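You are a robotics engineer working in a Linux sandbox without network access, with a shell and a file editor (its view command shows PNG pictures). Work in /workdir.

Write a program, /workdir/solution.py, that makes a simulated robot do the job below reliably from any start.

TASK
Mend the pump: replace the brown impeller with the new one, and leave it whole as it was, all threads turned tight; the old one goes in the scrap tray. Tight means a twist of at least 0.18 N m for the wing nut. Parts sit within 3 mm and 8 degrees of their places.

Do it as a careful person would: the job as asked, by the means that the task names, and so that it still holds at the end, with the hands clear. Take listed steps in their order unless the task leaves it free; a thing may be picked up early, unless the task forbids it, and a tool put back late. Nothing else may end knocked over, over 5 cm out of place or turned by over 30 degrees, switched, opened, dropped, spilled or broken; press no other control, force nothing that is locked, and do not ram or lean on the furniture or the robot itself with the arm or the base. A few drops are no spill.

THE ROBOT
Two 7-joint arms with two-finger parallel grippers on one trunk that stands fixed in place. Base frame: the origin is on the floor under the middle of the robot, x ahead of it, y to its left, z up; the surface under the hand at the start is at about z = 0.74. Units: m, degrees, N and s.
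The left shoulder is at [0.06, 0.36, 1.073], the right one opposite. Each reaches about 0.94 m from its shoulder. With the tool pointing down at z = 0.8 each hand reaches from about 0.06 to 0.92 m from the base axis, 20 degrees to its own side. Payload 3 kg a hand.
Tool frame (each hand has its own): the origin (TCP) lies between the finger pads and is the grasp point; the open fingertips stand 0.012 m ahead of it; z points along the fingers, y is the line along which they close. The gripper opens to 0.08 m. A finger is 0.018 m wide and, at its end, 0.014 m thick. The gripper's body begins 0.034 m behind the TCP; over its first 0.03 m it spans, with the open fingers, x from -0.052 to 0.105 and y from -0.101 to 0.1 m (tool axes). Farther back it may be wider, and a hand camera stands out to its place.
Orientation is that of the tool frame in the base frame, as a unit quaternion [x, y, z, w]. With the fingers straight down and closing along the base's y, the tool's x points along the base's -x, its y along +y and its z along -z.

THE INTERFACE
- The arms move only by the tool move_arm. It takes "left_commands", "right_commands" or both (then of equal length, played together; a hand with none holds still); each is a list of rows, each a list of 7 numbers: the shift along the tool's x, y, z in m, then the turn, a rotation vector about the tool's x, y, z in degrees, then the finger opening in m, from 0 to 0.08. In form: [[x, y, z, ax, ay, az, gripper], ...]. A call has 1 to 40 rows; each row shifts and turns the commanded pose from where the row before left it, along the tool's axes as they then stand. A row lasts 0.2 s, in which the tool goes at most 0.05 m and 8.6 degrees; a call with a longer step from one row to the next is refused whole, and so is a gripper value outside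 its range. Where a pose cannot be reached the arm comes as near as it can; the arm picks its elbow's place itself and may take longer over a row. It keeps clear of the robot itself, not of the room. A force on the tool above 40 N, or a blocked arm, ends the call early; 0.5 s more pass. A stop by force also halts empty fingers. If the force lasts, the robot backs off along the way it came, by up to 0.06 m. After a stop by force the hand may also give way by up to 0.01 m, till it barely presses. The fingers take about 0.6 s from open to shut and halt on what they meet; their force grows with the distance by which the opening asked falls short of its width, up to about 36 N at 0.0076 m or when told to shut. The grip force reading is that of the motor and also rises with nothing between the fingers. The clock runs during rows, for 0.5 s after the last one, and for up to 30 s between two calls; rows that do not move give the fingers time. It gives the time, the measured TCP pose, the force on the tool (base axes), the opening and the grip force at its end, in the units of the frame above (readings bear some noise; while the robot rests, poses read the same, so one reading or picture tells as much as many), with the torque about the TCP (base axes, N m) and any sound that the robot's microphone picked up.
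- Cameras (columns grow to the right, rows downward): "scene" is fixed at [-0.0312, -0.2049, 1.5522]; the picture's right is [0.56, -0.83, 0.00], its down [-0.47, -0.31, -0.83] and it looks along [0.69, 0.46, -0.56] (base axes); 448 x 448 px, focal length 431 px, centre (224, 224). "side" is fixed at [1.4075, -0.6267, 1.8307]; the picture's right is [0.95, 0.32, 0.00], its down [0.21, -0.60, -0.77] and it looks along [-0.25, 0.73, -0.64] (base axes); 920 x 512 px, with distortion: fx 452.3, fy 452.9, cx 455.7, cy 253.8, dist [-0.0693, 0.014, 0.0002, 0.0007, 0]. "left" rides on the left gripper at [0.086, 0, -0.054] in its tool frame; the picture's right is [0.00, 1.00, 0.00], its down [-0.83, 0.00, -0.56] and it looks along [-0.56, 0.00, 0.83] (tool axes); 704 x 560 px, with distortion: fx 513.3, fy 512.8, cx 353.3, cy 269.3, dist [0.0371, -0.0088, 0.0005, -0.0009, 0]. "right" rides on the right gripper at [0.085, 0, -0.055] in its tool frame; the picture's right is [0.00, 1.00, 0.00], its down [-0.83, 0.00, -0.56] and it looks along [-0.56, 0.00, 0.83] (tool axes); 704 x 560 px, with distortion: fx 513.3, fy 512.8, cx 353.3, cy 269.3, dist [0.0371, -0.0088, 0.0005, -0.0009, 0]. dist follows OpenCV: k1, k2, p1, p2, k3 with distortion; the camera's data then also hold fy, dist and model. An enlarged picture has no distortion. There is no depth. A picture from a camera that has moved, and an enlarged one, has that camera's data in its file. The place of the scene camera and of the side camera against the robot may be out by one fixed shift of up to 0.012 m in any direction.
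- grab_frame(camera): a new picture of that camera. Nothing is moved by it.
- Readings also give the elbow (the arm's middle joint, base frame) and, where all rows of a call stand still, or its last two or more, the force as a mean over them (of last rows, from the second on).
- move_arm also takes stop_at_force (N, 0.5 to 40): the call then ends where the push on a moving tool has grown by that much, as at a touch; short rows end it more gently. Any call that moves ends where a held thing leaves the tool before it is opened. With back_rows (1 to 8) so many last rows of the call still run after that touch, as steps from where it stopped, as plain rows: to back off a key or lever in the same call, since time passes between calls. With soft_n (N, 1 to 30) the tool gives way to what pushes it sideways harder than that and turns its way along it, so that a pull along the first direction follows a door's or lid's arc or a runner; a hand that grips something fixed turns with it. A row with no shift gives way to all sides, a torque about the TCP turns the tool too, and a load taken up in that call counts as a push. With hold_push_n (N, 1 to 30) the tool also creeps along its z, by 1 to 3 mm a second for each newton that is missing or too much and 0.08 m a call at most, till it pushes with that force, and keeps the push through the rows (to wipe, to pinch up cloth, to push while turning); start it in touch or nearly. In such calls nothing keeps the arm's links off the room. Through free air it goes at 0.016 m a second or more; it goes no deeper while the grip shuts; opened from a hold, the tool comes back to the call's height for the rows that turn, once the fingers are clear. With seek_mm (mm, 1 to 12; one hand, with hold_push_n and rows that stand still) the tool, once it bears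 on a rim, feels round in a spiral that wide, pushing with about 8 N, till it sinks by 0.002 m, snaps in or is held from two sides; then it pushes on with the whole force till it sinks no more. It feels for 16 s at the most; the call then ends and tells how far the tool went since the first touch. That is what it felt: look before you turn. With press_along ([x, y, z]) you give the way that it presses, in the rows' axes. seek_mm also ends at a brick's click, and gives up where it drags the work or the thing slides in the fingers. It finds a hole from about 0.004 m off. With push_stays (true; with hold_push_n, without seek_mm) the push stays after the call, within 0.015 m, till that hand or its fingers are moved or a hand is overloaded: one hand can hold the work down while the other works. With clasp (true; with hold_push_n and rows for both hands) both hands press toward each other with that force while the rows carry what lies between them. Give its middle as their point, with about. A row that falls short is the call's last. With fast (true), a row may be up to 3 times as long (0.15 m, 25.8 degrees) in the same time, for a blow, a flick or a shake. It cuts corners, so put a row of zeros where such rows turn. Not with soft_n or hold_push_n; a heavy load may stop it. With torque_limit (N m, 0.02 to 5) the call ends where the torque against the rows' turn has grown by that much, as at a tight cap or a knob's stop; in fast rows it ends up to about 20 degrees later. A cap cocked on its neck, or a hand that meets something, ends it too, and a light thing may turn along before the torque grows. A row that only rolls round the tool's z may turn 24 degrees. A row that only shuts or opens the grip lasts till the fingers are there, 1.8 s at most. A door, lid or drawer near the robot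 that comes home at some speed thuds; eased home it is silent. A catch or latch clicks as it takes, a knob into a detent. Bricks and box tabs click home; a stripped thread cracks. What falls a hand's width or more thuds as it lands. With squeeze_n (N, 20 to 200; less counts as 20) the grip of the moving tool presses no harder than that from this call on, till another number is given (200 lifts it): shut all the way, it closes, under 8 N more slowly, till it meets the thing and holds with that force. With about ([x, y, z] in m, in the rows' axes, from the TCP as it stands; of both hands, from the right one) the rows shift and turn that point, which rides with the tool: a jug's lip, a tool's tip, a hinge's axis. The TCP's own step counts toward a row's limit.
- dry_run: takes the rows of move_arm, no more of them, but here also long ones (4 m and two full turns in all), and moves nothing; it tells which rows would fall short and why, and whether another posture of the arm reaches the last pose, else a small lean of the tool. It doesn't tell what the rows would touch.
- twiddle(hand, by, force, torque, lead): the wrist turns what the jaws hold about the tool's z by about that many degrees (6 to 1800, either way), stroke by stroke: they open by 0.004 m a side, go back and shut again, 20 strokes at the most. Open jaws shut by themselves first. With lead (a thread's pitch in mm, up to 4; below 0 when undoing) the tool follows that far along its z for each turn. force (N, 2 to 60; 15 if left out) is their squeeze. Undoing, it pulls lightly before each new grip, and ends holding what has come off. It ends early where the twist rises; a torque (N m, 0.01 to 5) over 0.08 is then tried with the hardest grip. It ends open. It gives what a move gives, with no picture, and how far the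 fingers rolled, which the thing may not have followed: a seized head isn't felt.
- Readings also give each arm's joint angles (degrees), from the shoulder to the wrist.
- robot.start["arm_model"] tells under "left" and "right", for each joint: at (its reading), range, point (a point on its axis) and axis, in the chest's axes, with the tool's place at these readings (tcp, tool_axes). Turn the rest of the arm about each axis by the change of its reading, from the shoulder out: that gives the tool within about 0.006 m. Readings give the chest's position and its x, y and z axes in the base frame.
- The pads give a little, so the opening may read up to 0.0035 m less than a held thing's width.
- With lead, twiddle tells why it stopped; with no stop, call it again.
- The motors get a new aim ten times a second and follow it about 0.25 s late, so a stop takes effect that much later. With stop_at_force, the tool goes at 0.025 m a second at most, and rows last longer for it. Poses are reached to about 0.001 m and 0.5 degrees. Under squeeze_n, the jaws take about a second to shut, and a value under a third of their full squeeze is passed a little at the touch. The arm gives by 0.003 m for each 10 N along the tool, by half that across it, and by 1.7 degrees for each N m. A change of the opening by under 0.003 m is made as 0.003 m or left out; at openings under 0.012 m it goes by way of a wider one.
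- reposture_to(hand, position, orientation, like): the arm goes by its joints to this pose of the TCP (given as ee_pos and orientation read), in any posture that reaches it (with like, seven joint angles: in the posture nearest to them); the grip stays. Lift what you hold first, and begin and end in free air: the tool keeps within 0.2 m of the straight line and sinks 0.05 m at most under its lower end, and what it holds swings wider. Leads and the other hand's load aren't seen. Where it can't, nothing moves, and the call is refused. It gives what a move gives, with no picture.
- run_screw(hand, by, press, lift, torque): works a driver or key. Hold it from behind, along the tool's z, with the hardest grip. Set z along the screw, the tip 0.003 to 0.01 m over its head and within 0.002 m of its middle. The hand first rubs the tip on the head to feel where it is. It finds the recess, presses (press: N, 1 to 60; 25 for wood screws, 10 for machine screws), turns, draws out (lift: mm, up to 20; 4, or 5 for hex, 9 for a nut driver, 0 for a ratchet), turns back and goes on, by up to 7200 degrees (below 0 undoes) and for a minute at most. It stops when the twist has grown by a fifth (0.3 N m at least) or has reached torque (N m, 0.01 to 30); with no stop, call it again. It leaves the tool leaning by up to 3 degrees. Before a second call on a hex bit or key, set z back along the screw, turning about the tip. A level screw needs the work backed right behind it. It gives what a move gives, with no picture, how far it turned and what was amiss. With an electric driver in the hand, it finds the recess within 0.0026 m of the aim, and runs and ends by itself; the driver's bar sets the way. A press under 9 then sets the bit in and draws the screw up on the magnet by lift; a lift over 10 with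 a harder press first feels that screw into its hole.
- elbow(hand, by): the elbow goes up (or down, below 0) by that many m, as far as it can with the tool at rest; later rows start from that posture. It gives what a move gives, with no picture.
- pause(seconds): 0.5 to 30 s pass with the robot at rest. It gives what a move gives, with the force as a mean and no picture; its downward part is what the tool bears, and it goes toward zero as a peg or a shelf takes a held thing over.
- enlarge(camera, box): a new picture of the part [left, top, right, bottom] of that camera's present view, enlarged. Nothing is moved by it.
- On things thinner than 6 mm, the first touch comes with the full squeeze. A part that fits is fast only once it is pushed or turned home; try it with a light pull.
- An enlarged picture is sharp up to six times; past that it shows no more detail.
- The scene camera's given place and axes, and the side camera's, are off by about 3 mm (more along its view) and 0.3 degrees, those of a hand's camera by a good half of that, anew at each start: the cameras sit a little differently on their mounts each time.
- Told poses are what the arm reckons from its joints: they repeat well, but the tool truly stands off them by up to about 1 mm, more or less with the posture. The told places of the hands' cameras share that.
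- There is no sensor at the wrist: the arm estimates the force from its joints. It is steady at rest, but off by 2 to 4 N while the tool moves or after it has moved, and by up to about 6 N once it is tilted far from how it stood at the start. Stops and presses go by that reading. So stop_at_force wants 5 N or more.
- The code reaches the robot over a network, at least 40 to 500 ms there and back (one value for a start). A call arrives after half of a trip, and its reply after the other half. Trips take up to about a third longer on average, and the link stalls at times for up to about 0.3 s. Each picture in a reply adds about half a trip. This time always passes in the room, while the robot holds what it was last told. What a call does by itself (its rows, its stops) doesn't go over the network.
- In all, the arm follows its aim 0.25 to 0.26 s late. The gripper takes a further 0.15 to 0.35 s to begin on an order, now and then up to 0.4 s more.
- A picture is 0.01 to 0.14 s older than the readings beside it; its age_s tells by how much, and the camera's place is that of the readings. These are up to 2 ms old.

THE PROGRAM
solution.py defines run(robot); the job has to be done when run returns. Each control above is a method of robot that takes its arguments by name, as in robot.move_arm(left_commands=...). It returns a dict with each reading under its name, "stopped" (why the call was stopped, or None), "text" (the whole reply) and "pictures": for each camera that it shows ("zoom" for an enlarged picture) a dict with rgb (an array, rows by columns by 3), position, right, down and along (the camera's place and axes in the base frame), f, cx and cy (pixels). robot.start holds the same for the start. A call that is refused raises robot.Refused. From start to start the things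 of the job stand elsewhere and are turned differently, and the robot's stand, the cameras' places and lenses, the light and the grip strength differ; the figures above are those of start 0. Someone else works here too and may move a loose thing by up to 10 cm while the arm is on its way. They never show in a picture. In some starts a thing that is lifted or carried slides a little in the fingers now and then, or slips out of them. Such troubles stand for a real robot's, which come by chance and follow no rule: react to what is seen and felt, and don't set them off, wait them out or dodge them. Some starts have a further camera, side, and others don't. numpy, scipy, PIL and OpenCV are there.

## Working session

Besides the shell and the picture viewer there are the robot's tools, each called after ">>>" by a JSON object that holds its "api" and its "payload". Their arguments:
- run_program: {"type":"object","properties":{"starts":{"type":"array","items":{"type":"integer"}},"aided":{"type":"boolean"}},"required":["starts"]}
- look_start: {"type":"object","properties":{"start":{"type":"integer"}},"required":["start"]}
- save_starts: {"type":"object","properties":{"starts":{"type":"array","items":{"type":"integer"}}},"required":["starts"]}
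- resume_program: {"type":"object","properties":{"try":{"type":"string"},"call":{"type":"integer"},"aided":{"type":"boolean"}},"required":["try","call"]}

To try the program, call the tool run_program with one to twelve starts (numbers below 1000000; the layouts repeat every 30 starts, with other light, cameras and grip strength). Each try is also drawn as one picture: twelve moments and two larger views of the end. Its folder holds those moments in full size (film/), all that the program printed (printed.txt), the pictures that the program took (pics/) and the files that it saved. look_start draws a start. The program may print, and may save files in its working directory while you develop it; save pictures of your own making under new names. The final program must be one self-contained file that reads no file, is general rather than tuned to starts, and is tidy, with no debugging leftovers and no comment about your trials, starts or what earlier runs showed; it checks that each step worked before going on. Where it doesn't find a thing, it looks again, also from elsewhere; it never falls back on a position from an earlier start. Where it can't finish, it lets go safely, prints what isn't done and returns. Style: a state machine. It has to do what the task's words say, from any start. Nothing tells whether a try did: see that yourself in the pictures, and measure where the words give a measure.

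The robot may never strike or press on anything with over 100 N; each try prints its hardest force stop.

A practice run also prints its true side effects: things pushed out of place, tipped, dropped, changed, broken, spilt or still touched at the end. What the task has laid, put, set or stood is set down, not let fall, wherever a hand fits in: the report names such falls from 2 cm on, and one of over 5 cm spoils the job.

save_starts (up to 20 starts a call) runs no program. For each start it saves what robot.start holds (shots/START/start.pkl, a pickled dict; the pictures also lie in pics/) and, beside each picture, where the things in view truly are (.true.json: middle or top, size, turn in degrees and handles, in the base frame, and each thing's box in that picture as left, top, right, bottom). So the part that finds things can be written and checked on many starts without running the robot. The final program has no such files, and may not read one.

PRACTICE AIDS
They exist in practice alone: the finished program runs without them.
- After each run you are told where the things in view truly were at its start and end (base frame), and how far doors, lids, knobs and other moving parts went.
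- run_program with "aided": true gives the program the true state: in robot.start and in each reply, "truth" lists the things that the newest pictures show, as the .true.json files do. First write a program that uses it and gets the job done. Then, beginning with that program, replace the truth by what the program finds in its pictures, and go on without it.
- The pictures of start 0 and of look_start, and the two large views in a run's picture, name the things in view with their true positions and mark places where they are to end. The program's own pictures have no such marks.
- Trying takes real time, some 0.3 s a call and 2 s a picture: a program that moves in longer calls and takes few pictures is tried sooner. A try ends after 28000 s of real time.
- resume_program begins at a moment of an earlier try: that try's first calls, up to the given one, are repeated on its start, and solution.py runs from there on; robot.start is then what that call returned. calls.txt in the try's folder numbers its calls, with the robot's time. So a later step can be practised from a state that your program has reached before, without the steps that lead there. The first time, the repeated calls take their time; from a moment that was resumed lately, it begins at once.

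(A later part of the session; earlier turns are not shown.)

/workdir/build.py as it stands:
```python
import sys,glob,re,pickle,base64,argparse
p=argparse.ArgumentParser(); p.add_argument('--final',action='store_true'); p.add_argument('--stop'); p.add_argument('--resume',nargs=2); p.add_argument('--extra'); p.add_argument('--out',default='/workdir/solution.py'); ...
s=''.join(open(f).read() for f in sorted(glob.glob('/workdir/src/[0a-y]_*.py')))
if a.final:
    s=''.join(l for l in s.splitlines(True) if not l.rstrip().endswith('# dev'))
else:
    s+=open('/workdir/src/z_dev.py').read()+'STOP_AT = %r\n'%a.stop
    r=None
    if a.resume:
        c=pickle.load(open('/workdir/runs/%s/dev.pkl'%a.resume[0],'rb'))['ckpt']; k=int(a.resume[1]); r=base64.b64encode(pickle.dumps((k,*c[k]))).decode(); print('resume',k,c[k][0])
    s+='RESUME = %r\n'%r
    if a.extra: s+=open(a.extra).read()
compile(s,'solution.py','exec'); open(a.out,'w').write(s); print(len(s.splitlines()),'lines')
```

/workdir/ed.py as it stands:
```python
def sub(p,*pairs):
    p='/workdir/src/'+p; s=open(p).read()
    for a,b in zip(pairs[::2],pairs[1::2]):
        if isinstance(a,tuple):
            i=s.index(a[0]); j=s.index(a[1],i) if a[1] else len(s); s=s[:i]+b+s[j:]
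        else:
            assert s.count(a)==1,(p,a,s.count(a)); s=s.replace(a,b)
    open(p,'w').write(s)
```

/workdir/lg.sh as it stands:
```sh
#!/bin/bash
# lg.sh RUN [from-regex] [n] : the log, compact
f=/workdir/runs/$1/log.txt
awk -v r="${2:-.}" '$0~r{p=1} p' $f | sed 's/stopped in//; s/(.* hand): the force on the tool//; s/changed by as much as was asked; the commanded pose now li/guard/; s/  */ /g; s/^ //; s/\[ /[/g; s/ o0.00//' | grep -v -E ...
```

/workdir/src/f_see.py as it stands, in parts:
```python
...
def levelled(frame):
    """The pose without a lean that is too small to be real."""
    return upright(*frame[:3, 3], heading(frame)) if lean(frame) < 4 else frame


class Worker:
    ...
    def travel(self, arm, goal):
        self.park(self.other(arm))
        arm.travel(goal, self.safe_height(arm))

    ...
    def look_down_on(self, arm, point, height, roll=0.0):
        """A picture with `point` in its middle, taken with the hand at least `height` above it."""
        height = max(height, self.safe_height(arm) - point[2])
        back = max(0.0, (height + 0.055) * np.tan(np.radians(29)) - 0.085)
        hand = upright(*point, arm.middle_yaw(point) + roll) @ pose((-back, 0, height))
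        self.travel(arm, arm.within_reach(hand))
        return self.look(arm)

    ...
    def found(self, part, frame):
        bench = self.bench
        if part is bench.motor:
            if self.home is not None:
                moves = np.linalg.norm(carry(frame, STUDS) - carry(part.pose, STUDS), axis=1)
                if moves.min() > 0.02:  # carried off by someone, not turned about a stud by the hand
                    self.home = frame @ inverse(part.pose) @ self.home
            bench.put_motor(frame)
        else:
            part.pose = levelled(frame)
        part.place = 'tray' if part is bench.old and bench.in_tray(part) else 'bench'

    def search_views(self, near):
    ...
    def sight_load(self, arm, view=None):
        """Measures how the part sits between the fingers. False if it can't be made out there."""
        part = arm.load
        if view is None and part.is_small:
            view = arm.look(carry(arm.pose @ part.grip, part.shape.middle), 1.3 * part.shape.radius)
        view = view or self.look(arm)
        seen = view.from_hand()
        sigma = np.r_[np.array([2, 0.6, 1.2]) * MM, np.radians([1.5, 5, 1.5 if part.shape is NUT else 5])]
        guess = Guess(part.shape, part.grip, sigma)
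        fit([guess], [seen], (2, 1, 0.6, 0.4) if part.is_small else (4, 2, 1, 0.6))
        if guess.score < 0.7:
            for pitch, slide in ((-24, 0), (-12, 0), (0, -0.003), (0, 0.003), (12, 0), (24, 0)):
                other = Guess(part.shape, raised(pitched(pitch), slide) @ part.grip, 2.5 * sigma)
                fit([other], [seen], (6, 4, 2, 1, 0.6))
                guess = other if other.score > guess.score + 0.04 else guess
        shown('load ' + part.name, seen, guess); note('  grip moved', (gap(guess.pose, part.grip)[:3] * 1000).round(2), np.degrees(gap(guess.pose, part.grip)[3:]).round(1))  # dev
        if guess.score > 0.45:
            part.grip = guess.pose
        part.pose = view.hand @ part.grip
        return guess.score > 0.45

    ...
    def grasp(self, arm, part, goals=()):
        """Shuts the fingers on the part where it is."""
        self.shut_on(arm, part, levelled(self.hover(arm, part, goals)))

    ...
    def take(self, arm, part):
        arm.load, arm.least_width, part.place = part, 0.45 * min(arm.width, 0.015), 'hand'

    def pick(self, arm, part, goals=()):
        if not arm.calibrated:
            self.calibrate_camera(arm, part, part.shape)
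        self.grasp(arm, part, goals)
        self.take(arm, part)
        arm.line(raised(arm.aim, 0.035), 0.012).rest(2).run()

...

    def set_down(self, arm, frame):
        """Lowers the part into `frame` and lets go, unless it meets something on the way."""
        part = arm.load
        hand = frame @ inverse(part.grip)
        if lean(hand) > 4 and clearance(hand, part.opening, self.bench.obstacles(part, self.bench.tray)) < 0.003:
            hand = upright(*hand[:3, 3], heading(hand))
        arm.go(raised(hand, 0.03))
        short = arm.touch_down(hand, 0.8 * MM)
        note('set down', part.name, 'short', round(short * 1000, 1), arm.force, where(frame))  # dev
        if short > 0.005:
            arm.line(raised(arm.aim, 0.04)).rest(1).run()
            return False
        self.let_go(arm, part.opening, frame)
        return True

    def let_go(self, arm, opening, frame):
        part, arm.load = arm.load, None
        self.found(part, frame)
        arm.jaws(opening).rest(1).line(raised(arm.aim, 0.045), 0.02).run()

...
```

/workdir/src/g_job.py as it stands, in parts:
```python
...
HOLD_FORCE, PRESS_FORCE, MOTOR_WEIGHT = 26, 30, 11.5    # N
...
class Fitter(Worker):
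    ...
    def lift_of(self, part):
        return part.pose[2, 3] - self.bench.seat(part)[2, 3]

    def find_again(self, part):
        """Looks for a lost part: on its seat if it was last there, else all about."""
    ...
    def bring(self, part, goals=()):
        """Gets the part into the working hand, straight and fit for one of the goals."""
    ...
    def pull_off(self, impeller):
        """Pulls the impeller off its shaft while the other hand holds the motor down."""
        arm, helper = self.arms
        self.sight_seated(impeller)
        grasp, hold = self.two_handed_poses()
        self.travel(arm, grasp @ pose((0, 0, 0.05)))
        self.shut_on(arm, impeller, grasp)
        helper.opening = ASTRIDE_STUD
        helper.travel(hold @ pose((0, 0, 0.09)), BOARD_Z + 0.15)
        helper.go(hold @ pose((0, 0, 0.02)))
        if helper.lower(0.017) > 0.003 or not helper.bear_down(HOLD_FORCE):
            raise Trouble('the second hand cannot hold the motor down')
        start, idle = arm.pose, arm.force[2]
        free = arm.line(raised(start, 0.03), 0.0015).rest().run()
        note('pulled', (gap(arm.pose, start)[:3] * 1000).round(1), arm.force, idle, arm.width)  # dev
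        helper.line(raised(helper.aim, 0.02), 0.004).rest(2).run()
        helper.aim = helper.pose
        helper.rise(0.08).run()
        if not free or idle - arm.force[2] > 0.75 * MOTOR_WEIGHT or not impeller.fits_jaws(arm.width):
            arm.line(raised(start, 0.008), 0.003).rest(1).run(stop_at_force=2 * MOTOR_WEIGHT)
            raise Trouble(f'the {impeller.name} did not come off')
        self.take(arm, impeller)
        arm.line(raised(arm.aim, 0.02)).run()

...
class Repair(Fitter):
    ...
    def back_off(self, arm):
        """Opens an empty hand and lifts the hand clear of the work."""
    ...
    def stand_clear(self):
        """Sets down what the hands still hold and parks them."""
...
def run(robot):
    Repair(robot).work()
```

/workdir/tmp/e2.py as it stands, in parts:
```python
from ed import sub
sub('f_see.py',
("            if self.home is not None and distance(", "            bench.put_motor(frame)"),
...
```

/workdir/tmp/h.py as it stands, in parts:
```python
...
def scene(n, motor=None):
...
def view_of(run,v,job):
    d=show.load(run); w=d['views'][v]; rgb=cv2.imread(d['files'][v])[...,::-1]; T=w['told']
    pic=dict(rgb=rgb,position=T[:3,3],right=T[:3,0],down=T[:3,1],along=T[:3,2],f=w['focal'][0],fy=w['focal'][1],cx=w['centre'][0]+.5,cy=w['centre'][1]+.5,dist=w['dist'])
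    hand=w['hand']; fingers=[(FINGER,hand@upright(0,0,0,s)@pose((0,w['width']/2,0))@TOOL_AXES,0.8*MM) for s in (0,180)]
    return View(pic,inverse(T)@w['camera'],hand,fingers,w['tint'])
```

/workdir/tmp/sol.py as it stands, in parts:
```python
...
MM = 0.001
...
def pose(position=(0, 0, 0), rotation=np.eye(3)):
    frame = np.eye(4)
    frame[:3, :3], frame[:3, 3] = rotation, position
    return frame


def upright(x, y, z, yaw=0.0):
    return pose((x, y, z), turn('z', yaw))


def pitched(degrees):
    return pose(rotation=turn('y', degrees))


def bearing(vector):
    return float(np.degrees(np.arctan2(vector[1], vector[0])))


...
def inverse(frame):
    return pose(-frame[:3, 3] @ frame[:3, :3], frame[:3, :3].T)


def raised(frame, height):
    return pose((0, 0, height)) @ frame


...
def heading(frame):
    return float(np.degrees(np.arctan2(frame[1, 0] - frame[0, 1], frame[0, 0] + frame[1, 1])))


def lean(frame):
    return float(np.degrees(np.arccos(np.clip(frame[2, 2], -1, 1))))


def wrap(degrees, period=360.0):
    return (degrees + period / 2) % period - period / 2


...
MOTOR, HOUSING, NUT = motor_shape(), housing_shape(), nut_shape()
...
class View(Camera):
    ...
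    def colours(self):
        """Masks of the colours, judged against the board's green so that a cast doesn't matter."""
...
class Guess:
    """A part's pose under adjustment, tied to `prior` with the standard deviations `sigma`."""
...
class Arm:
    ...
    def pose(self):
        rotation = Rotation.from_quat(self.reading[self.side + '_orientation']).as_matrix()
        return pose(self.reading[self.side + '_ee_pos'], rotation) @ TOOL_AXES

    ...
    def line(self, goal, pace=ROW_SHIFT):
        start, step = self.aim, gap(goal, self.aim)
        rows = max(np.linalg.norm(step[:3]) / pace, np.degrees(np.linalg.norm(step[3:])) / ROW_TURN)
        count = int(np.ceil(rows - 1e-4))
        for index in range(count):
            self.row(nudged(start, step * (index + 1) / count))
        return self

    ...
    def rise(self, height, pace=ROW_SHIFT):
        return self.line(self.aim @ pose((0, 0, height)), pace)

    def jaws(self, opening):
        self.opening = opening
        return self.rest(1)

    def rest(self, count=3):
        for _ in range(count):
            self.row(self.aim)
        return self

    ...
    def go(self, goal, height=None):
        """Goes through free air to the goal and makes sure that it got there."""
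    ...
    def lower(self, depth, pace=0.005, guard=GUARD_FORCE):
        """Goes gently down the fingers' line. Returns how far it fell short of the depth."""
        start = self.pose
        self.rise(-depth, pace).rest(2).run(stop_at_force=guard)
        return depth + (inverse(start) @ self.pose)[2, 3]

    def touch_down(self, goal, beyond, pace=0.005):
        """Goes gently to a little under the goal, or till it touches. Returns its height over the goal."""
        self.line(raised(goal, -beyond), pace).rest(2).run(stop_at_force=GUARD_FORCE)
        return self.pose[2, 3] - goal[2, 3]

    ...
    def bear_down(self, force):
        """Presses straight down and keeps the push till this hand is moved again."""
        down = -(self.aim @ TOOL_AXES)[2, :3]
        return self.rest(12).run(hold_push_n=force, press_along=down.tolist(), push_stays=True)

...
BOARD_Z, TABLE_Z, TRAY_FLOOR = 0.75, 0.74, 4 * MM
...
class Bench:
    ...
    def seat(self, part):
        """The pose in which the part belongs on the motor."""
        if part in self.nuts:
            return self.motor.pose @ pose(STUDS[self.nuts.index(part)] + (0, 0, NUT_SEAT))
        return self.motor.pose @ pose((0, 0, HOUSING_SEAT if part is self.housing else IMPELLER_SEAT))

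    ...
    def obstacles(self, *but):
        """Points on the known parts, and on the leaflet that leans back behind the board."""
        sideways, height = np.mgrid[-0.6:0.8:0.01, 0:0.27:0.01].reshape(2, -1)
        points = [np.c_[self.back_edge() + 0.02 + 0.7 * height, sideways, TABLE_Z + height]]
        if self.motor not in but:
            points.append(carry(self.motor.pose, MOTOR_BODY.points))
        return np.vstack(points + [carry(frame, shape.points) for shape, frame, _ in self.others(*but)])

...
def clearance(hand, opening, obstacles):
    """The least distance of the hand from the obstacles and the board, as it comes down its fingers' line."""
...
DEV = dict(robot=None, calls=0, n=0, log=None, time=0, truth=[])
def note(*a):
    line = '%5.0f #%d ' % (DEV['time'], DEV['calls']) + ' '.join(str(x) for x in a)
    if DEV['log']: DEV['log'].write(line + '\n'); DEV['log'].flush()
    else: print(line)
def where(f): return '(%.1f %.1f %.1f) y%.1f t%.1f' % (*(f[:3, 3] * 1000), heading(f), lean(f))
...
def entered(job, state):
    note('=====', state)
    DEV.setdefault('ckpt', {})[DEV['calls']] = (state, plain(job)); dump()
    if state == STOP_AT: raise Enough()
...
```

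View /workdir/tmp/m.png

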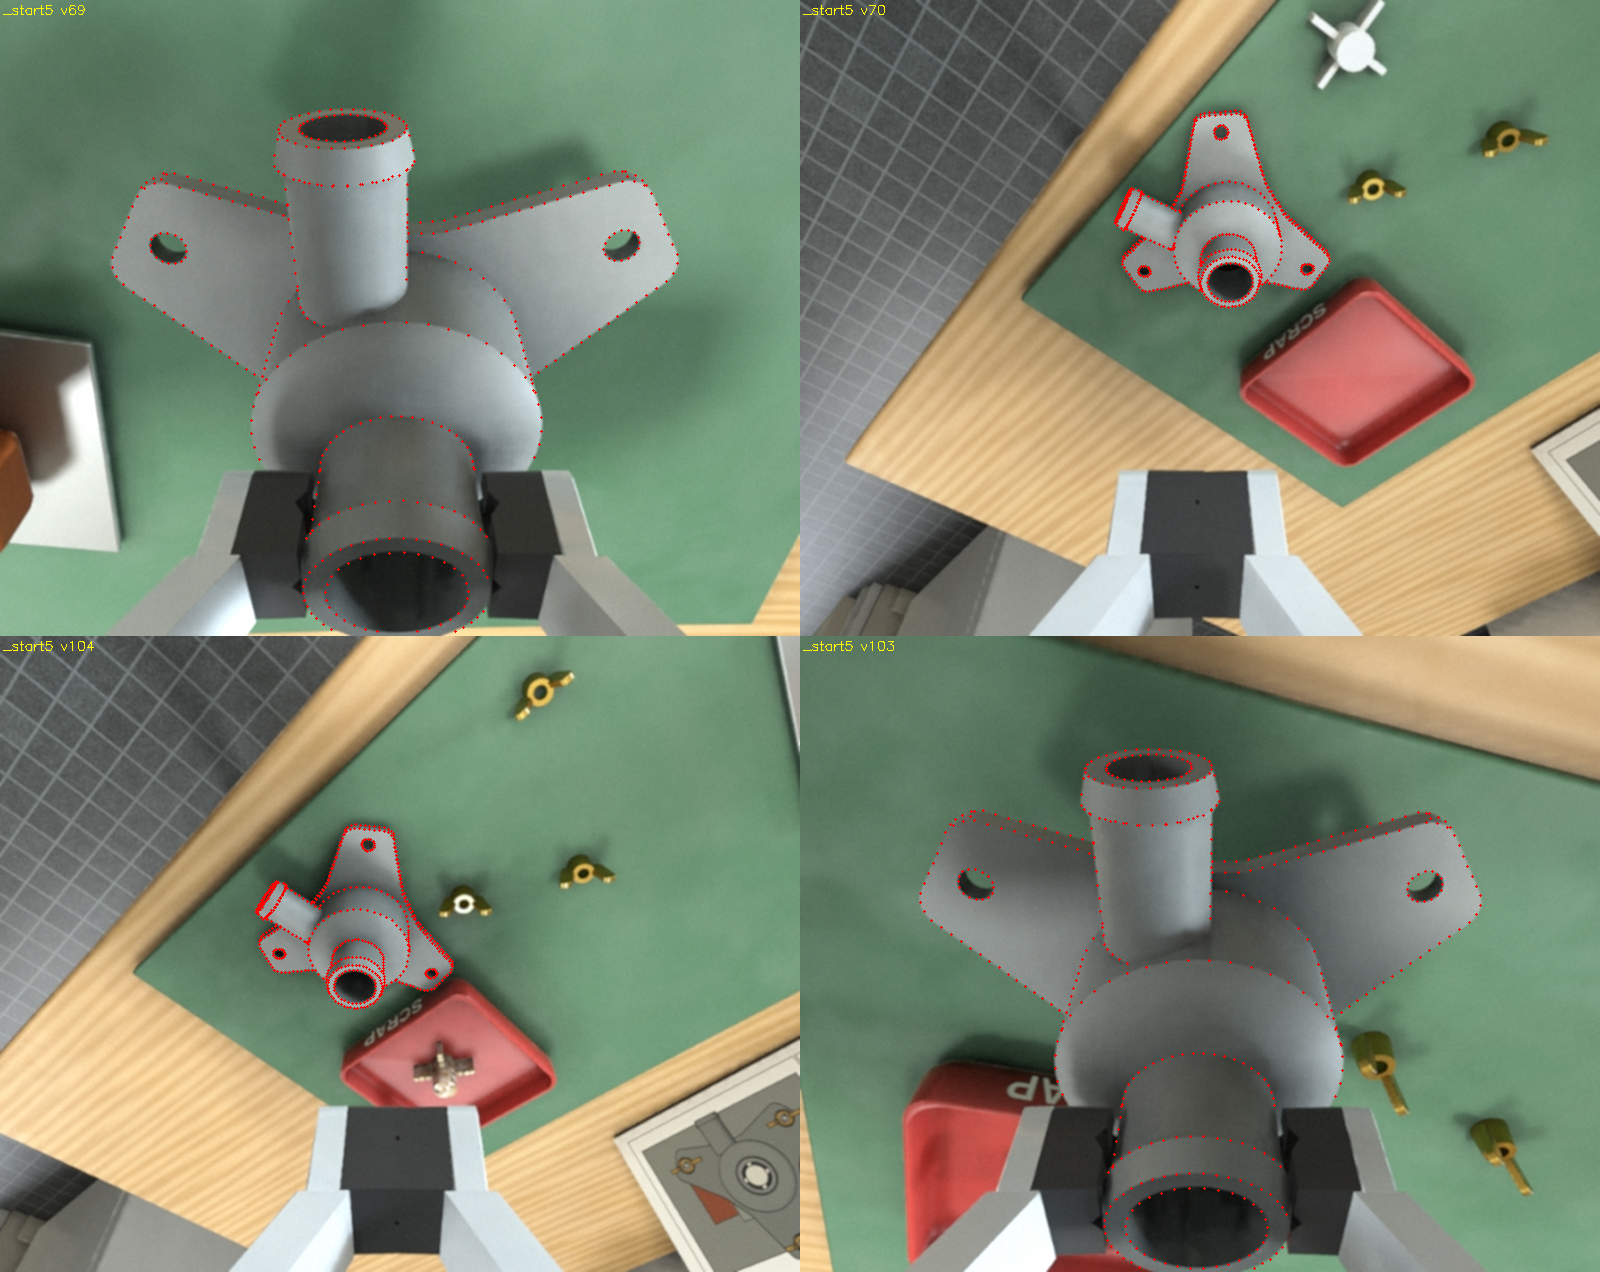

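```bash
cd /workdir && python3 - <<'EOF'
import sys; sys.path.insert(0,'/workdir')
from ed import sub
sub('f_see.py',
"""        else:
            part.pose = levelled(frame)
        part.place =""","""        elif part is bench.tray:
            part.pose = upright(*frame[:2, 3], BOARD_Z, heading(frame))
        else:
            part.pose = levelled(frame)
        part.place =""",
("    def set_down(self, arm, frame):","    def let_go"),
'''    def set_down(self, arm, frame):
        """Lowers the part into `frame` and lets go, unless it twice meets something on the way."""
        part = arm.load
        for _ in range(2):
            hand = frame @ inverse(part.grip)
            if lean(hand) > 4 and clearance(hand, part.opening, self.bench.obstacles(part, self.bench.tray)) < 0.003:
                hand = upright(*hand[:3, 3], heading(hand))
            arm.go(raised(hand, 0.03))
            short = arm.touch_down(hand, 0.8 * MM)
            note('set down', part.name, 'short', round(short * 1000, 1), arm.force, arm.width, where(frame))  # dev
            if short < 0.007 or self.sight_load(arm) and part.pose[2, 3] - frame[2, 3] < 0.007:
                self.let_go(arm, part.opening, frame)
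                return True
        arm.line(raised(arm.aim, 0.04)).rest(1).run()
        return False

''',
"""            for pitch, slide in ((-24, 0), (-12, 0), (0, -0.003), (0, 0.003), (12, 0), (24, 0)):
                other = Guess(part.shape, raised(pitched(pitch), slide) @ part.grip, 2.5 * sigma)
""","""            for pitch, slide in ((-24, 0), (-12, 0), (12, 0), (24, 0), (0, 3), (0, -3), (0, -8), (0, -14)):
                other = Guess(part.shape, raised(pitched(pitch), slide * MM) @ part.grip, 2.5 * sigma)
""")
sub('g_job.py',
"""        if helper.lower(0.017) > 0.003 or not helper.bear_down(HOLD_FORCE):
""","""        if helper.lower(0.025, 0.003) > 0.011 or not helper.bear_down(HOLD_FORCE):
""")
EOF
cat > tmp/x7.py <<'EOF'
OFFSETS = OFFS
def truth_of(name):
    return [(x['centre'], x['yaw'], x.get('tilt')) for x in DEV['truth'] if name in x['name'] and 'centre' in x]
def EXTRA(job, state):
    arm, bench = job.arm, job.bench; h = bench.housing
    for (dx, dy, dz, yaw) in OFFSETS:
        if h.place == 'pump':
            job.grasp(arm, h); job.take(arm, h); arm.rise(0.036, 0.004).rest(2).run()
        else: job.bring(h)
        goal = pose((dx * MM, dy * MM, dz * MM)) @ bench.seat(h) @ upright(0, 0, 0, yaw) @ inverse(h.grip)
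        job.travel(arm, goal)
        arm.load, h.place, h.pose = None, 'lost', arm.pose @ h.grip
        arm.jaws(0.05).rest(5).run()
        note('DROPPED', dx, dy, dz, where(h.pose))
        job.back_off(arm)
        for roll in (30, -60, 120): job.look_down_on(arm, (*h.pose[:2, 3], BOARD_Z), 0.24, roll)
        note('TRUTH', truth_of('housing'), 'v%d' % DEV['n'])
        entered(job, 'recover')
        if truth_of('housing')[0][2] > 6: break
        try: job.find_again(h)
        except Trouble as t: note('FAILED', t); break
        note('FOUND', h.place, where(h.pose))
        if h.place == 'pump' and job.lift_of(h) > 0.002: h.place = 'bench'
    job.stand_clear()
EOF
sed 's/OFFS$/[(1,1,25,0),(4,-3,45,2),(0,120,47,0),(12,10,47,5),(20,30,47,0),(30,60,47,0)]/' tmp/x7.py > tmp/x7a.py; python3 build.py --resume 028_start0 257 --extra tmp/x7a.py
```

```text
resume 257 take_off_housing
2309 lines
```

>>> {"api": "resume_program", "payload": {"try": "028_start0", "call": 257, "aided": true}}

```text
start 0: the program ran to its end; ended at 650 s after 124 calls; force stops 0; side effects: none; picture: runs/029_start0/film.png
truly, at the start (base frame, m): drain pump motor middle [0.566, 0.159, 0.784], turned -121.0 degrees; impeller middle [0.572, 0.008, 0.762], turned 160.0 degrees; pump housing middle [0.566, 0.159, 0.832], turned -121.0 degrees; wing nut middle [0.609, 0.133, 0.817], turned -121.0 degrees; wing nut middle [0.562, 0.215, 0.817], turned -121.0 degrees; wing nut middle [0.515, 0.137, 0.817], turned -121.0 degrees; scrap tray top [0.612, -0.132, 0.754], turned -91.0 degrees; scrap tray middle [0.612, -0.132, 0.761], turned -91.0 degrees; green parts board middle [0.575, 0.159, 0.745], turned -91.0 degrees; drain pump leaflet middle [0.878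, 0.205, 0.873], turned -90.0 degrees
truly, at the end (base frame, m): drain pump motor middle [0.566, 0.159, 0.784], turned -120.0 degrees; impeller middle [0.572, 0.008, 0.762], turned 160.0 degrees; pump housing middle [0.569, 0.156, 0.849], turned -118.0 degrees; wing nut middle [0.481, -0.011, 0.76], turned 34.0 degrees; wing nut middle [0.65, -0.01, 0.76], turned 43.0 degrees; wing nut middle [0.54, 0.351, 0.76], turned -46.0 degrees; scrap tray top [0.612, -0.132, 0.754], turned -91.0 degrees
```

```bash
cd /workdir; ./lg.sh 029_start0 '.' 100 'settle|grip moved|on seat|wings|pump \(|elbow|short' | cut -c1-150
```

```text
458 #267 grasp housing 0.0295 [-0.7 2.8 -0.3]
464 #270 DROPPED 1 1 25 (563.3 163.1 827.3) y-120.5 t0.1
473 #276 TRUTH [([0.565, 0.159, 0.832], -120.0, 0)] v4
473 #276 ===== recover
477 #278 seated housing (562.4 160.9 801.6) y-120.4 t0.1 s0.78 n278 v5
488 #286 grasp housing 0.0294 [-2.9 1.1 0.6]
495 #289 DROPPED 4 -3 45 (566.7 157.6 847.0) y-118.4 t0.2
504 #295 TRUTH [([0.569, 0.156, 0.849], -118.0, 0)] v9
504 #295 ===== recover
508 #298 spot motor (563.0 161.1 750.0) y-120.3 t0.3 s0.32 o0.64 n188 v10
512 #300 spot motor (563.4 160.3 749.2) y-120.6 t0.3 s0.35 o0.83 n223 v11
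516 #302 spot motor (562.7 160.5 749.9) y-120.4 t0.4 s0.39 o0.73 n238 v12
521 #305 spot motor (563.1 161.8 749.1) y-120.2 t0.5 s0.34 o0.74 n211 v13
527 #308 spot motor (561.9 161.9 749.9) y-120.3 t0.9 s0.38 o0.79 n263 v14
532 #310 spot motor (562.6 160.0 748.1) y-120.2 t0.3 s0.44 o0.88 n293 v15
536 #312 spot motor (561.9 160.0 749.5) y-120.5 t0.2 s0.37 o0.76 n264 v16
539 #314 spot motor (571.3 159.0 748.8) y-120.7 t0.4 s0.22 o0.32 n62 v17
542 #316 spot motor (574.5 158.2 748.2) y-126.9 t0.2 s0.18 o0.47 n72 v18
545 #318 spot motor none v19
547 #320 spot motor (561.6 160.7 749.2) y-120.5 t0.2 s0.45 o0.66 n267 v20
551 #322 spot motor (565.0 161.6 747.0) y-121.0 t0.6 s0.37 o0.75 n241 v21
557 #325 spot motor none v22
560 #327 spot motor (564.9 161.4 746.7) y-120.6 t0.5 s0.42 o0.80 n306 v23
563 #329 spot motor (570.7 157.2 747.9) y-119.0 t0.3 s0.22 o0.33 n64 v24
566 #331 spot motor none v25
569 #333 spot motor none v26
572 #335 spot motor none v27
574 #337 spot motor (563.7 159.4 749.0) y-120.6 t0.1 s0.63 o0.36 n184 v28
581 #340 spot housing (621.6 115.9 750.7) y128.9 t0.2 s0.25 o0.36 n57 v29
586 #343 spot housing (502.0 102.8 750.7) y54.6 t0.1 s0.19 o0.44 n43 v30
590 #345 spot housing (612.4 219.1 749.9) y-143.2 t0.1 s0.20 o0.35 n39 v31
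595 #347 spot housing (371.1 11.2 749.2) y94.0 t0.2 s0.15 o0.37 n48 v32
600 #349 spot housing (610.1 131.2 750.1) y124.5 t0.1 s0.30 o0.23 n66 v33
604 #351 spot housing (613.7 191.8 749.4) y-2.7 t0.1 s0.36 o0.31 n66 v34
607 #354 spot housing (606.8 166.0 751.0) y157.4 t0.0 s0.14 o0.16 n28 v35
610 #356 spot housing (603.8 126.5 749.1) y-114.9 t0.2 s0.17 o0.18 n35 v36
613 #358 spot housing none v37
616 #360 spot housing (663.1 85.1 749.3) y57.1 t0.1 s0.29 o0.31 n71 v38
619 #362 spot housing (655.5 177.7 751.7) y19.5 t0.2 s0.28 o0.44 n61 v39
628 #367 spot housing none v40
631 #369 spot housing (613.5 183.3 750.7) y8.8 t0.1 s0.34 o0.29 n60 v41
634 #371 spot housing (600.1 159.0 749.8) y161.5 t0.1 s0.14 o0.19 n28 v42
637 #373 spot housing none v43
639 #375 spot housing none v44
642 #377 spot housing (740.9 -146.3 749.9) y91.2 t0.0 s0.29 o0.15 n12 v45
645 #379 spot housing (712.9 158.7 750.1) y141.3 t0.0 s0.61 o0.14 n7 v46
645 #379 FAILED the housing is nowhere to be seen
```

```bash
cd /workdir && python3 - <<'EOF'
s=open('tmp/x7.py').read()
i=s.index("        try: job.find_again"); j=s.index("    job.stand_clear")
s=s[:i]+"""        c, y, t = truth_of('housing')[0]
        h.pose, h.place = upright(c[0] - 0.003, c[1] + 0.002, c[2] - 0.030, y), 'bench'
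"""+s[j:]
s=s.replace("truth_of('housing')[0][2] > 6","truth_of('housing')[0][2] > 4").replace("    job.stand_clear()\n","")
s=s.replace("        else: job.bring(h)","        else: job.pick(arm, h)")
open('tmp/x7.py','w').write(s)
EOF
sed 's/OFFS$/[(0,125,47,0),(8,6,45,5),(-10,15,47,0),(15,30,47,0),(30,60,47,0)]/' tmp/x7.py > tmp/x7a.py; python3 build.py --resume 028_start0 257 --extra tmp/x7a.py
```

```text
resume 257 take_off_housing
2306 lines
```

>>> {"api": "resume_program", "payload": {"try": "028_start0", "call": 257, "aided": true}}

```text
start 0: the program ran to its end; ended at 527 s after 55 calls; force stops 0; side effects: none; picture: runs/030_start0/film.png
truly, at the start (base frame, m): drain pump motor middle [0.566, 0.159, 0.784], turned -121.0 degrees; impeller middle [0.572, 0.008, 0.762], turned 160.0 degrees; pump housing middle [0.566, 0.159, 0.832], turned -121.0 degrees; wing nut middle [0.609, 0.133, 0.817], turned -121.0 degrees; wing nut middle [0.562, 0.215, 0.817], turned -121.0 degrees; wing nut middle [0.515, 0.137, 0.817], turned -121.0 degrees; scrap tray top [0.612, -0.132, 0.754], turned -91.0 degrees; scrap tray middle [0.612, -0.132, 0.761], turned -91.0 degrees; green parts board middle [0.575, 0.159, 0.745], turned -91.0 degrees; drain pump leaflet middle [0.878, 0.205, 0.873], turned -90.0 degrees
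truly, at the end (base frame, m): drain pump motor middle [0.566, 0.159, 0.784], turned -120.0 degrees; impeller middle [0.572, 0.008, 0.762], turned 160.0 degrees; pump housing middle [0.492, 0.21, 0.802], turned -96.0 degrees; wing nut middle [0.481, -0.011, 0.76], turned 34.0 degrees; wing nut middle [0.65, -0.01, 0.76], turned 43.0 degrees; wing nut middle [0.54, 0.351, 0.76], turned -49.0 degrees; brown impeller middle [0.562, 0.161, 0.817], turned -120.0 degrees; scrap tray top [0.612, -0.132, 0.754], turned -91.0 degrees; green parts board middle [0.575, 0.159, 0.745], turned -91.0 degrees; scrap tray middle [0.612, -0.132, 0.761], turned -91.0 degrees; drain pump leaflet middle [0.878, 0.205, 0.873], turned -90.0 degrees
```

```bash
cd /workdir; grep -E "DROP|TRUTH" runs/030_start0/log.txt; sed 's/OFFS$/[(20,95,47,0),(25,45,47,0),(30,70,47,0)]/' tmp/x7.py > tmp/x7a.py; python3 build.py --resume 028_start0 257 --extra tmp/x7a.py
```

```text
  465 #270 DROPPED 0 125 47 (562.7 287.0 849.1) y-120.7 t0.1
  474 #277 TRUTH [([0.565, 0.287, 0.78], -119.0, 0)] v4
  494 #290 DROPPED 8 6 45 (570.6 167.1 847.2) y-115.5 t0.3
  503 #296 TRUTH [([0.575, 0.172, 0.848], -105.0, 2)] v9
  518 #306 DROPPED -10 15 47 (552.8 176.5 848.9) y-120.2 t0.2
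  527 #312 TRUTH [([0.492, 0.21, 0.802], -96.0, 35)] v14
resume 257 take_off_housing
2306 lines
```

>>> {"api": "resume_program", "payload": {"try": "028_start0", "call": 257, "aided": true}}

```text
start 0: the program crashed; ended at 630 s after 101 calls; force stops 0; side effects: none; picture: runs/031_start0/film.png
truly, at the start (base frame, m): drain pump motor middle [0.566, 0.159, 0.784], turned -121.0 degrees; impeller middle [0.572, 0.008, 0.762], turned 160.0 degrees; pump housing middle [0.566, 0.159, 0.832], turned -121.0 degrees; wing nut middle [0.609, 0.133, 0.817], turned -121.0 degrees; wing nut middle [0.562, 0.215, 0.817], turned -121.0 degrees; wing nut middle [0.515, 0.137, 0.817], turned -121.0 degrees; scrap tray top [0.612, -0.132, 0.754], turned -91.0 degrees; scrap tray middle [0.612, -0.132, 0.761], turned -91.0 degrees; green parts board middle [0.575, 0.159, 0.745], turned -91.0 degrees; drain pump leaflet middle [0.878, 0.205, 0.873], turned -90.0 degrees
truly, at the end (base frame, m): drain pump motor middle [0.566, 0.159, 0.784], turned -120.0 degrees; impeller middle [0.572, 0.008, 0.762], turned 160.0 degrees; pump housing middle [0.601, 0.273, 0.783], turned -134.0 degrees; wing nut middle [0.481, -0.011, 0.76], turned 34.0 degrees; wing nut middle [0.65, -0.01, 0.76], turned 43.0 degrees; wing nut middle [0.54, 0.351, 0.76], turned -46.0 degrees; brown impeller middle [0.562, 0.161, 0.816], turned -120.0 degrees; scrap tray top [0.612, -0.132, 0.754], turned -91.0 degrees
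Traceback (most recent call last):
  File "solution.py", line 2279, in run
    EXTRA(job, state)
    ~~~~~^^^^^^^^^^^^
  File "solution.py", line 2294, in EXTRA
    else: job.pick(arm, h)
          ~~~~~~~~^^^^^^^^
  File "solution.py", line 1348, in pick
    self.grasp(arm, part, goals)
    ~~~~~~~~~~^^^^^^^^^^^^^^^^^^
  File "solution.py", line 1327, in grasp
    self.shut_on(arm, part, levelled(self.hover(arm, part, goals)))
                                     ~~~~~~~~~~^^^^^^^^^^^^^^^^^^
  File "solution.py", line 1323, in hover
    raise Trouble(f'the {part.name} does not keep still')
<run_path>.Trouble: the housing does not keep still
```

```bash
cd /workdir; grep -E "DROP|TRUTH" runs/031_start0/log.txt; sed 's/OFFS$/[(30,65,47,0),(12,25,47,0)]/' tmp/x7.py > tmp/x7a.py; python3 build.py --resume 028_start0 257 --extra tmp/x7a.py
```

```text
  465 #270 DROPPED 20 95 47 (582.6 257.1 849.3) y-120.5 t0.1
  474 #276 TRUTH [([0.601, 0.273, 0.783], -134.0, 4)] v4
resume 257 take_off_housing
2306 lines
```

>>> {"api": "resume_program", "payload": {"try": "028_start0", "call": 257, "aided": true}}

```text
start 0: the program ran to its end; ended at 474 s after 19 calls; force stops 0; side effects: none; picture: runs/032_start0/film.png
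truly, at the start (base frame, m): drain pump motor middle [0.566, 0.159, 0.784], turned -121.0 degrees; impeller middle [0.572, 0.008, 0.762], turned 160.0 degrees; pump housing middle [0.566, 0.159, 0.832], turned -121.0 degrees; wing nut middle [0.609, 0.133, 0.817], turned -121.0 degrees; wing nut middle [0.562, 0.215, 0.817], turned -121.0 degrees; wing nut middle [0.515, 0.137, 0.817], turned -121.0 degrees; scrap tray top [0.612, -0.132, 0.754], turned -91.0 degrees; scrap tray middle [0.612, -0.132, 0.761], turned -91.0 degrees; green parts board middle [0.575, 0.159, 0.745], turned -91.0 degrees; drain pump leaflet middle [0.878, 0.205, 0.873], turned -90.0 degrees
truly, at the end (base frame, m): drain pump motor middle [0.566, 0.159, 0.784], turned -120.0 degrees; impeller middle [0.572, 0.008, 0.762], turned 160.0 degrees; pump housing middle [0.641, 0.284, 0.774], turned 1.0 degrees; wing nut middle [0.481, -0.011, 0.76], turned 34.0 degrees; wing nut middle [0.65, -0.01, 0.76], turned 43.0 degrees; wing nut middle [0.54, 0.351, 0.76], turned -46.0 degrees; brown impeller middle [0.562, 0.161, 0.816], turned -120.0 degrees; scrap tray top [0.612, -0.132, 0.754], turned -91.0 degrees; green parts board middle [0.575, 0.159, 0.745], turned -91.0 degrees; drain pump leaflet middle [0.878, 0.205, 0.873], turned -90.0 degrees; scrap tray middle [0.612, -0.132, 0.761], turned -91.0 degrees
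```

```bash
cd /workdir; grep -E "DROP|TRUTH" runs/032_start0/log.txt; sed 's/OFFS$/[(12,25,47,0),(22,45,47,0)]/' tmp/x7.py > tmp/x7a.py; python3 build.py --resume 028_start0 257 --extra tmp/x7a.py
```

```text
  465 #270 DROPPED 30 65 47 (592.7 227.1 848.8) y-120.5 t0.1
  474 #276 TRUTH [([0.641, 0.284, 0.774], 1.0, 116)] v4
resume 257 take_off_housing
2306 lines
```

>>> {"api": "resume_program", "payload": {"try": "028_start0", "call": 257, "aided": true}}

```text
start 0: the program ran to its end; ended at 473 s after 19 calls; force stops 0; side effects: none; picture: runs/033_start0/film.png
truly, at the start (base frame, m): drain pump motor middle [0.566, 0.159, 0.784], turned -121.0 degrees; impeller middle [0.572, 0.008, 0.762], turned 160.0 degrees; pump housing middle [0.566, 0.159, 0.832], turned -121.0 degrees; wing nut middle [0.609, 0.133, 0.817], turned -121.0 degrees; wing nut middle [0.562, 0.215, 0.817], turned -121.0 degrees; wing nut middle [0.515, 0.137, 0.817], turned -121.0 degrees; scrap tray top [0.612, -0.132, 0.754], turned -91.0 degrees; scrap tray middle [0.612, -0.132, 0.761], turned -91.0 degrees; green parts board middle [0.575, 0.159, 0.745], turned -91.0 degrees; drain pump leaflet middle [0.878, 0.205, 0.873], turned -90.0 degrees
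truly, at the end (base frame, m): drain pump motor middle [0.566, 0.159, 0.784], turned -120.0 degrees; impeller middle [0.572, 0.008, 0.762], turned 160.0 degrees; pump housing middle [0.678, 0.25, 0.774], turned 15.0 degrees; wing nut middle [0.481, -0.011, 0.76], turned 34.0 degrees; wing nut middle [0.65, -0.01, 0.76], turned 43.0 degrees; wing nut middle [0.54, 0.351, 0.76], turned -46.0 degrees; brown impeller middle [0.562, 0.161, 0.816], turned -120.0 degrees; scrap tray top [0.612, -0.132, 0.754], turned -91.0 degrees; green parts board middle [0.575, 0.159, 0.745], turned -91.0 degrees; scrap tray middle [0.612, -0.132, 0.761], turned -91.0 degrees; drain pump leaflet middle [0.878, 0.205, 0.873], turned -90.0 degrees
```

```bash
cd /workdir; grep -E "DROP|TRUTH" runs/033_start0/log.txt; sed 's/OFFS$/[(22,45,47,0)]/' tmp/x7.py > tmp/x7a.py; python3 build.py --resume 028_start0 257 --extra tmp/x7a.py
```

```text
  464 #270 DROPPED 12 25 47 (575.1 187.1 849.2) y-120.5 t0.2
  473 #276 TRUTH [([0.678, 0.25, 0.774], 15.0, 116)] v4
resume 257 take_off_housing
2306 lines
```

>>> {"api": "resume_program", "payload": {"try": "028_start0", "call": 257, "aided": true}}

```text
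start 0: the program ran to its end; ended at 474 s after 19 calls; force stops 0; side effects: none; picture: runs/034_start0/film.png
truly, at the start (base frame, m): drain pump motor middle [0.566, 0.159, 0.784], turned -121.0 degrees; impeller middle [0.572, 0.008, 0.762], turned 160.0 degrees; pump housing middle [0.566, 0.159, 0.832], turned -121.0 degrees; wing nut middle [0.609, 0.133, 0.817], turned -121.0 degrees; wing nut middle [0.562, 0.215, 0.817], turned -121.0 degrees; wing nut middle [0.515, 0.137, 0.817], turned -121.0 degrees; scrap tray top [0.612, -0.132, 0.754], turned -91.0 degrees; scrap tray middle [0.612, -0.132, 0.761], turned -91.0 degrees; green parts board middle [0.575, 0.159, 0.745], turned -91.0 degrees; drain pump leaflet middle [0.878, 0.205, 0.873], turned -90.0 degrees
truly, at the end (base frame, m): drain pump motor middle [0.566, 0.159, 0.784], turned -120.0 degrees; impeller middle [0.572, 0.008, 0.762], turned 160.0 degrees; pump housing middle [0.656, 0.3, 0.782], turned 29.0 degrees; wing nut middle [0.481, -0.011, 0.76], turned 34.0 degrees; wing nut middle [0.65, -0.01, 0.76], turned 43.0 degrees; wing nut middle [0.54, 0.351, 0.76], turned -46.0 degrees; brown impeller middle [0.562, 0.161, 0.817], turned -120.0 degrees; scrap tray top [0.612, -0.132, 0.754], turned -91.0 degrees; green parts board middle [0.575, 0.159, 0.745], turned -91.0 degrees; scrap tray middle [0.612, -0.132, 0.761], turned -91.0 degrees; drain pump leaflet middle [0.878, 0.205, 0.873], turned -90.0 degrees
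```

```bash
cd /workdir; grep -E "DROP|TRUTH" runs/034_start0/log.txt
```

```text
  465 #270 DROPPED 22 45 47 (584.6 207.0 849.4) y-120.5 t0.1
  474 #276 TRUTH [([0.656, 0.3, 0.782], 29.0, 130)] v4
```

```bash
cd /workdir && python3 show.py 030_start0 3 600 12 7 031_start0/2 032_start0/2 033_start0/2 034_start0/2 032_start0/4 033_start0/3 034_start0/3
```

```text
(no output)
```

View /workdir/tmp/m.png

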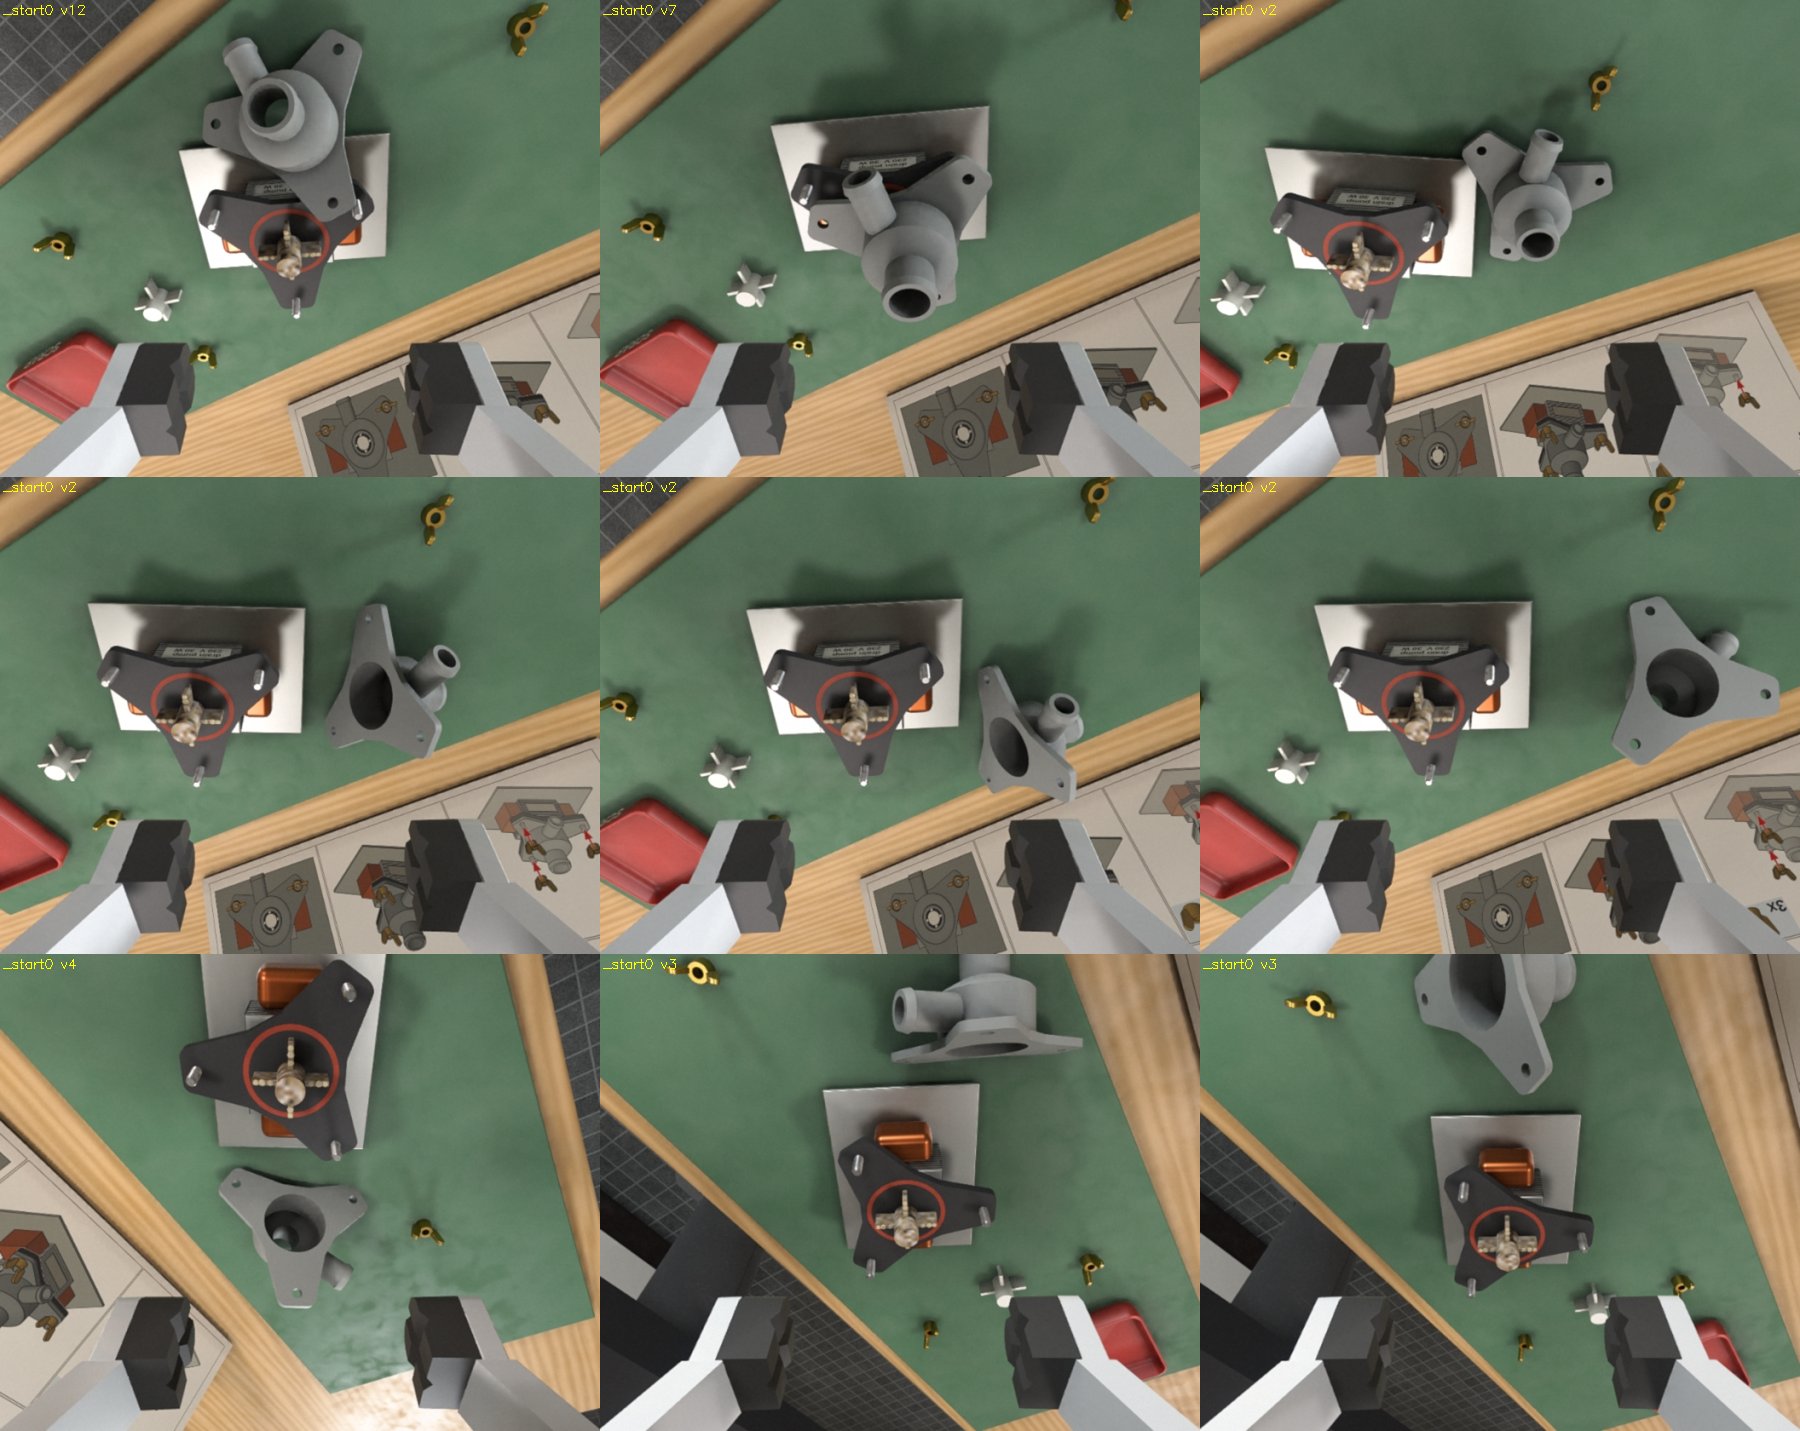

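```bash
cd /workdir && cat > tmp/t16.py <<'EOF'
exec(open('/workdir/tmp/h.py').read())
from scipy.spatial import ConvexHull
P=np.vstack([c for c,_ in HOUSING.bodies]); H=ConvexHull(P); com=np.array([0.0005,-0.003,0.018])
seen={}
for eq,s in zip(H.equations,H.simplices):
    n=eq[:3]; key=tuple(np.round(n,2)); a,b,c=P[s]; area=np.linalg.norm(np.cross(b-a,c-a))/2
    q=com-n*(n@com+eq[3]); w=np.linalg.lstsq(np.c_[b-a,c-a],q-a,rcond=None)[0]; ins=w.min()>-0.05 and w.sum()<1.05
    e=seen.setdefault(key,[0,False,n]); e[0]+=area; e[1]|=ins
for k,(a,ins,n) in seen.items():
    if a>2e-4 or ins:
        up=-n; tilt=np.degrees(np.arccos(up[2])); spin=180-bearing(up); print(round(a*1e4,1),ins,round(tilt,1),round(wrap(spin),1), (pitched(tilt)@upright(0,0,0,spin))[:3,:3].dot(up).round(2))
job=scene(0); ims=[]
for run,v in (('030_start0',12),('030_start0',7),('029_start0',8),('031_start0',2),('033_start0',2)):
    w=view_of(run,v,job); g=w.colours['pale']; L=cv2.GaussianBlur(w.rgb[...,1].astype(np.float32),(0,0),1); ref=np.median(L[w.colours['green']])
    ims.append(np.vstack([w.rgb,np.dstack([g*255,(g&(L>0.65*ref))*255,(g&(L>0.65*ref)&(L<1.6*ref))*255]).astype(np.uint8)]))
cv2.imwrite('tmp/m.png',cv2.resize(np.hstack(ims),None,fx=0.55,fy=0.55,interpolation=cv2.INTER_AREA)[...,::-1])
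EOF
python3 tmp/t16.py
```

```text
12.8 True 131.2 35.7 [-0.  0.  1.]
28.8 True 115.2 -151.0 [-0.  0.  1.]
6.9 True 130.9 -90.0 [0. 0. 1.]
6.9 True 130.9 148.0 [-0. -0.  1.]
6.9 True 130.9 32.0 [0. 0. 1.]
0.7 True 131.1 33.8 [-0.  0.  1.]
0.7 True 131.1 146.3 [ 0. -0.  1.]
28.8 True 115.2 -29.0 [ 0. -0.  1.]
0.5 True 142.9 78.7 [0. 0. 1.]
0.5 True 142.8 82.5 [ 0. -0.  1.]
7.3 False 30.1 90.0 [-0.  0.  1.]
16.6 True 130.5 127.6 [-0.  0.  1.]
4.7 False 90.0 -29.0 [-0. -0.  1.]
4.7 False 90.0 -151.0 [-0.  0.  1.]
81.5 True 0.0 -180.0 [0. 0. 1.]
6.1 True 180.0 -180.0 [-0.  0.  1.]
3.1 True 90.0 90.0 [-0.  0.  1.]
```

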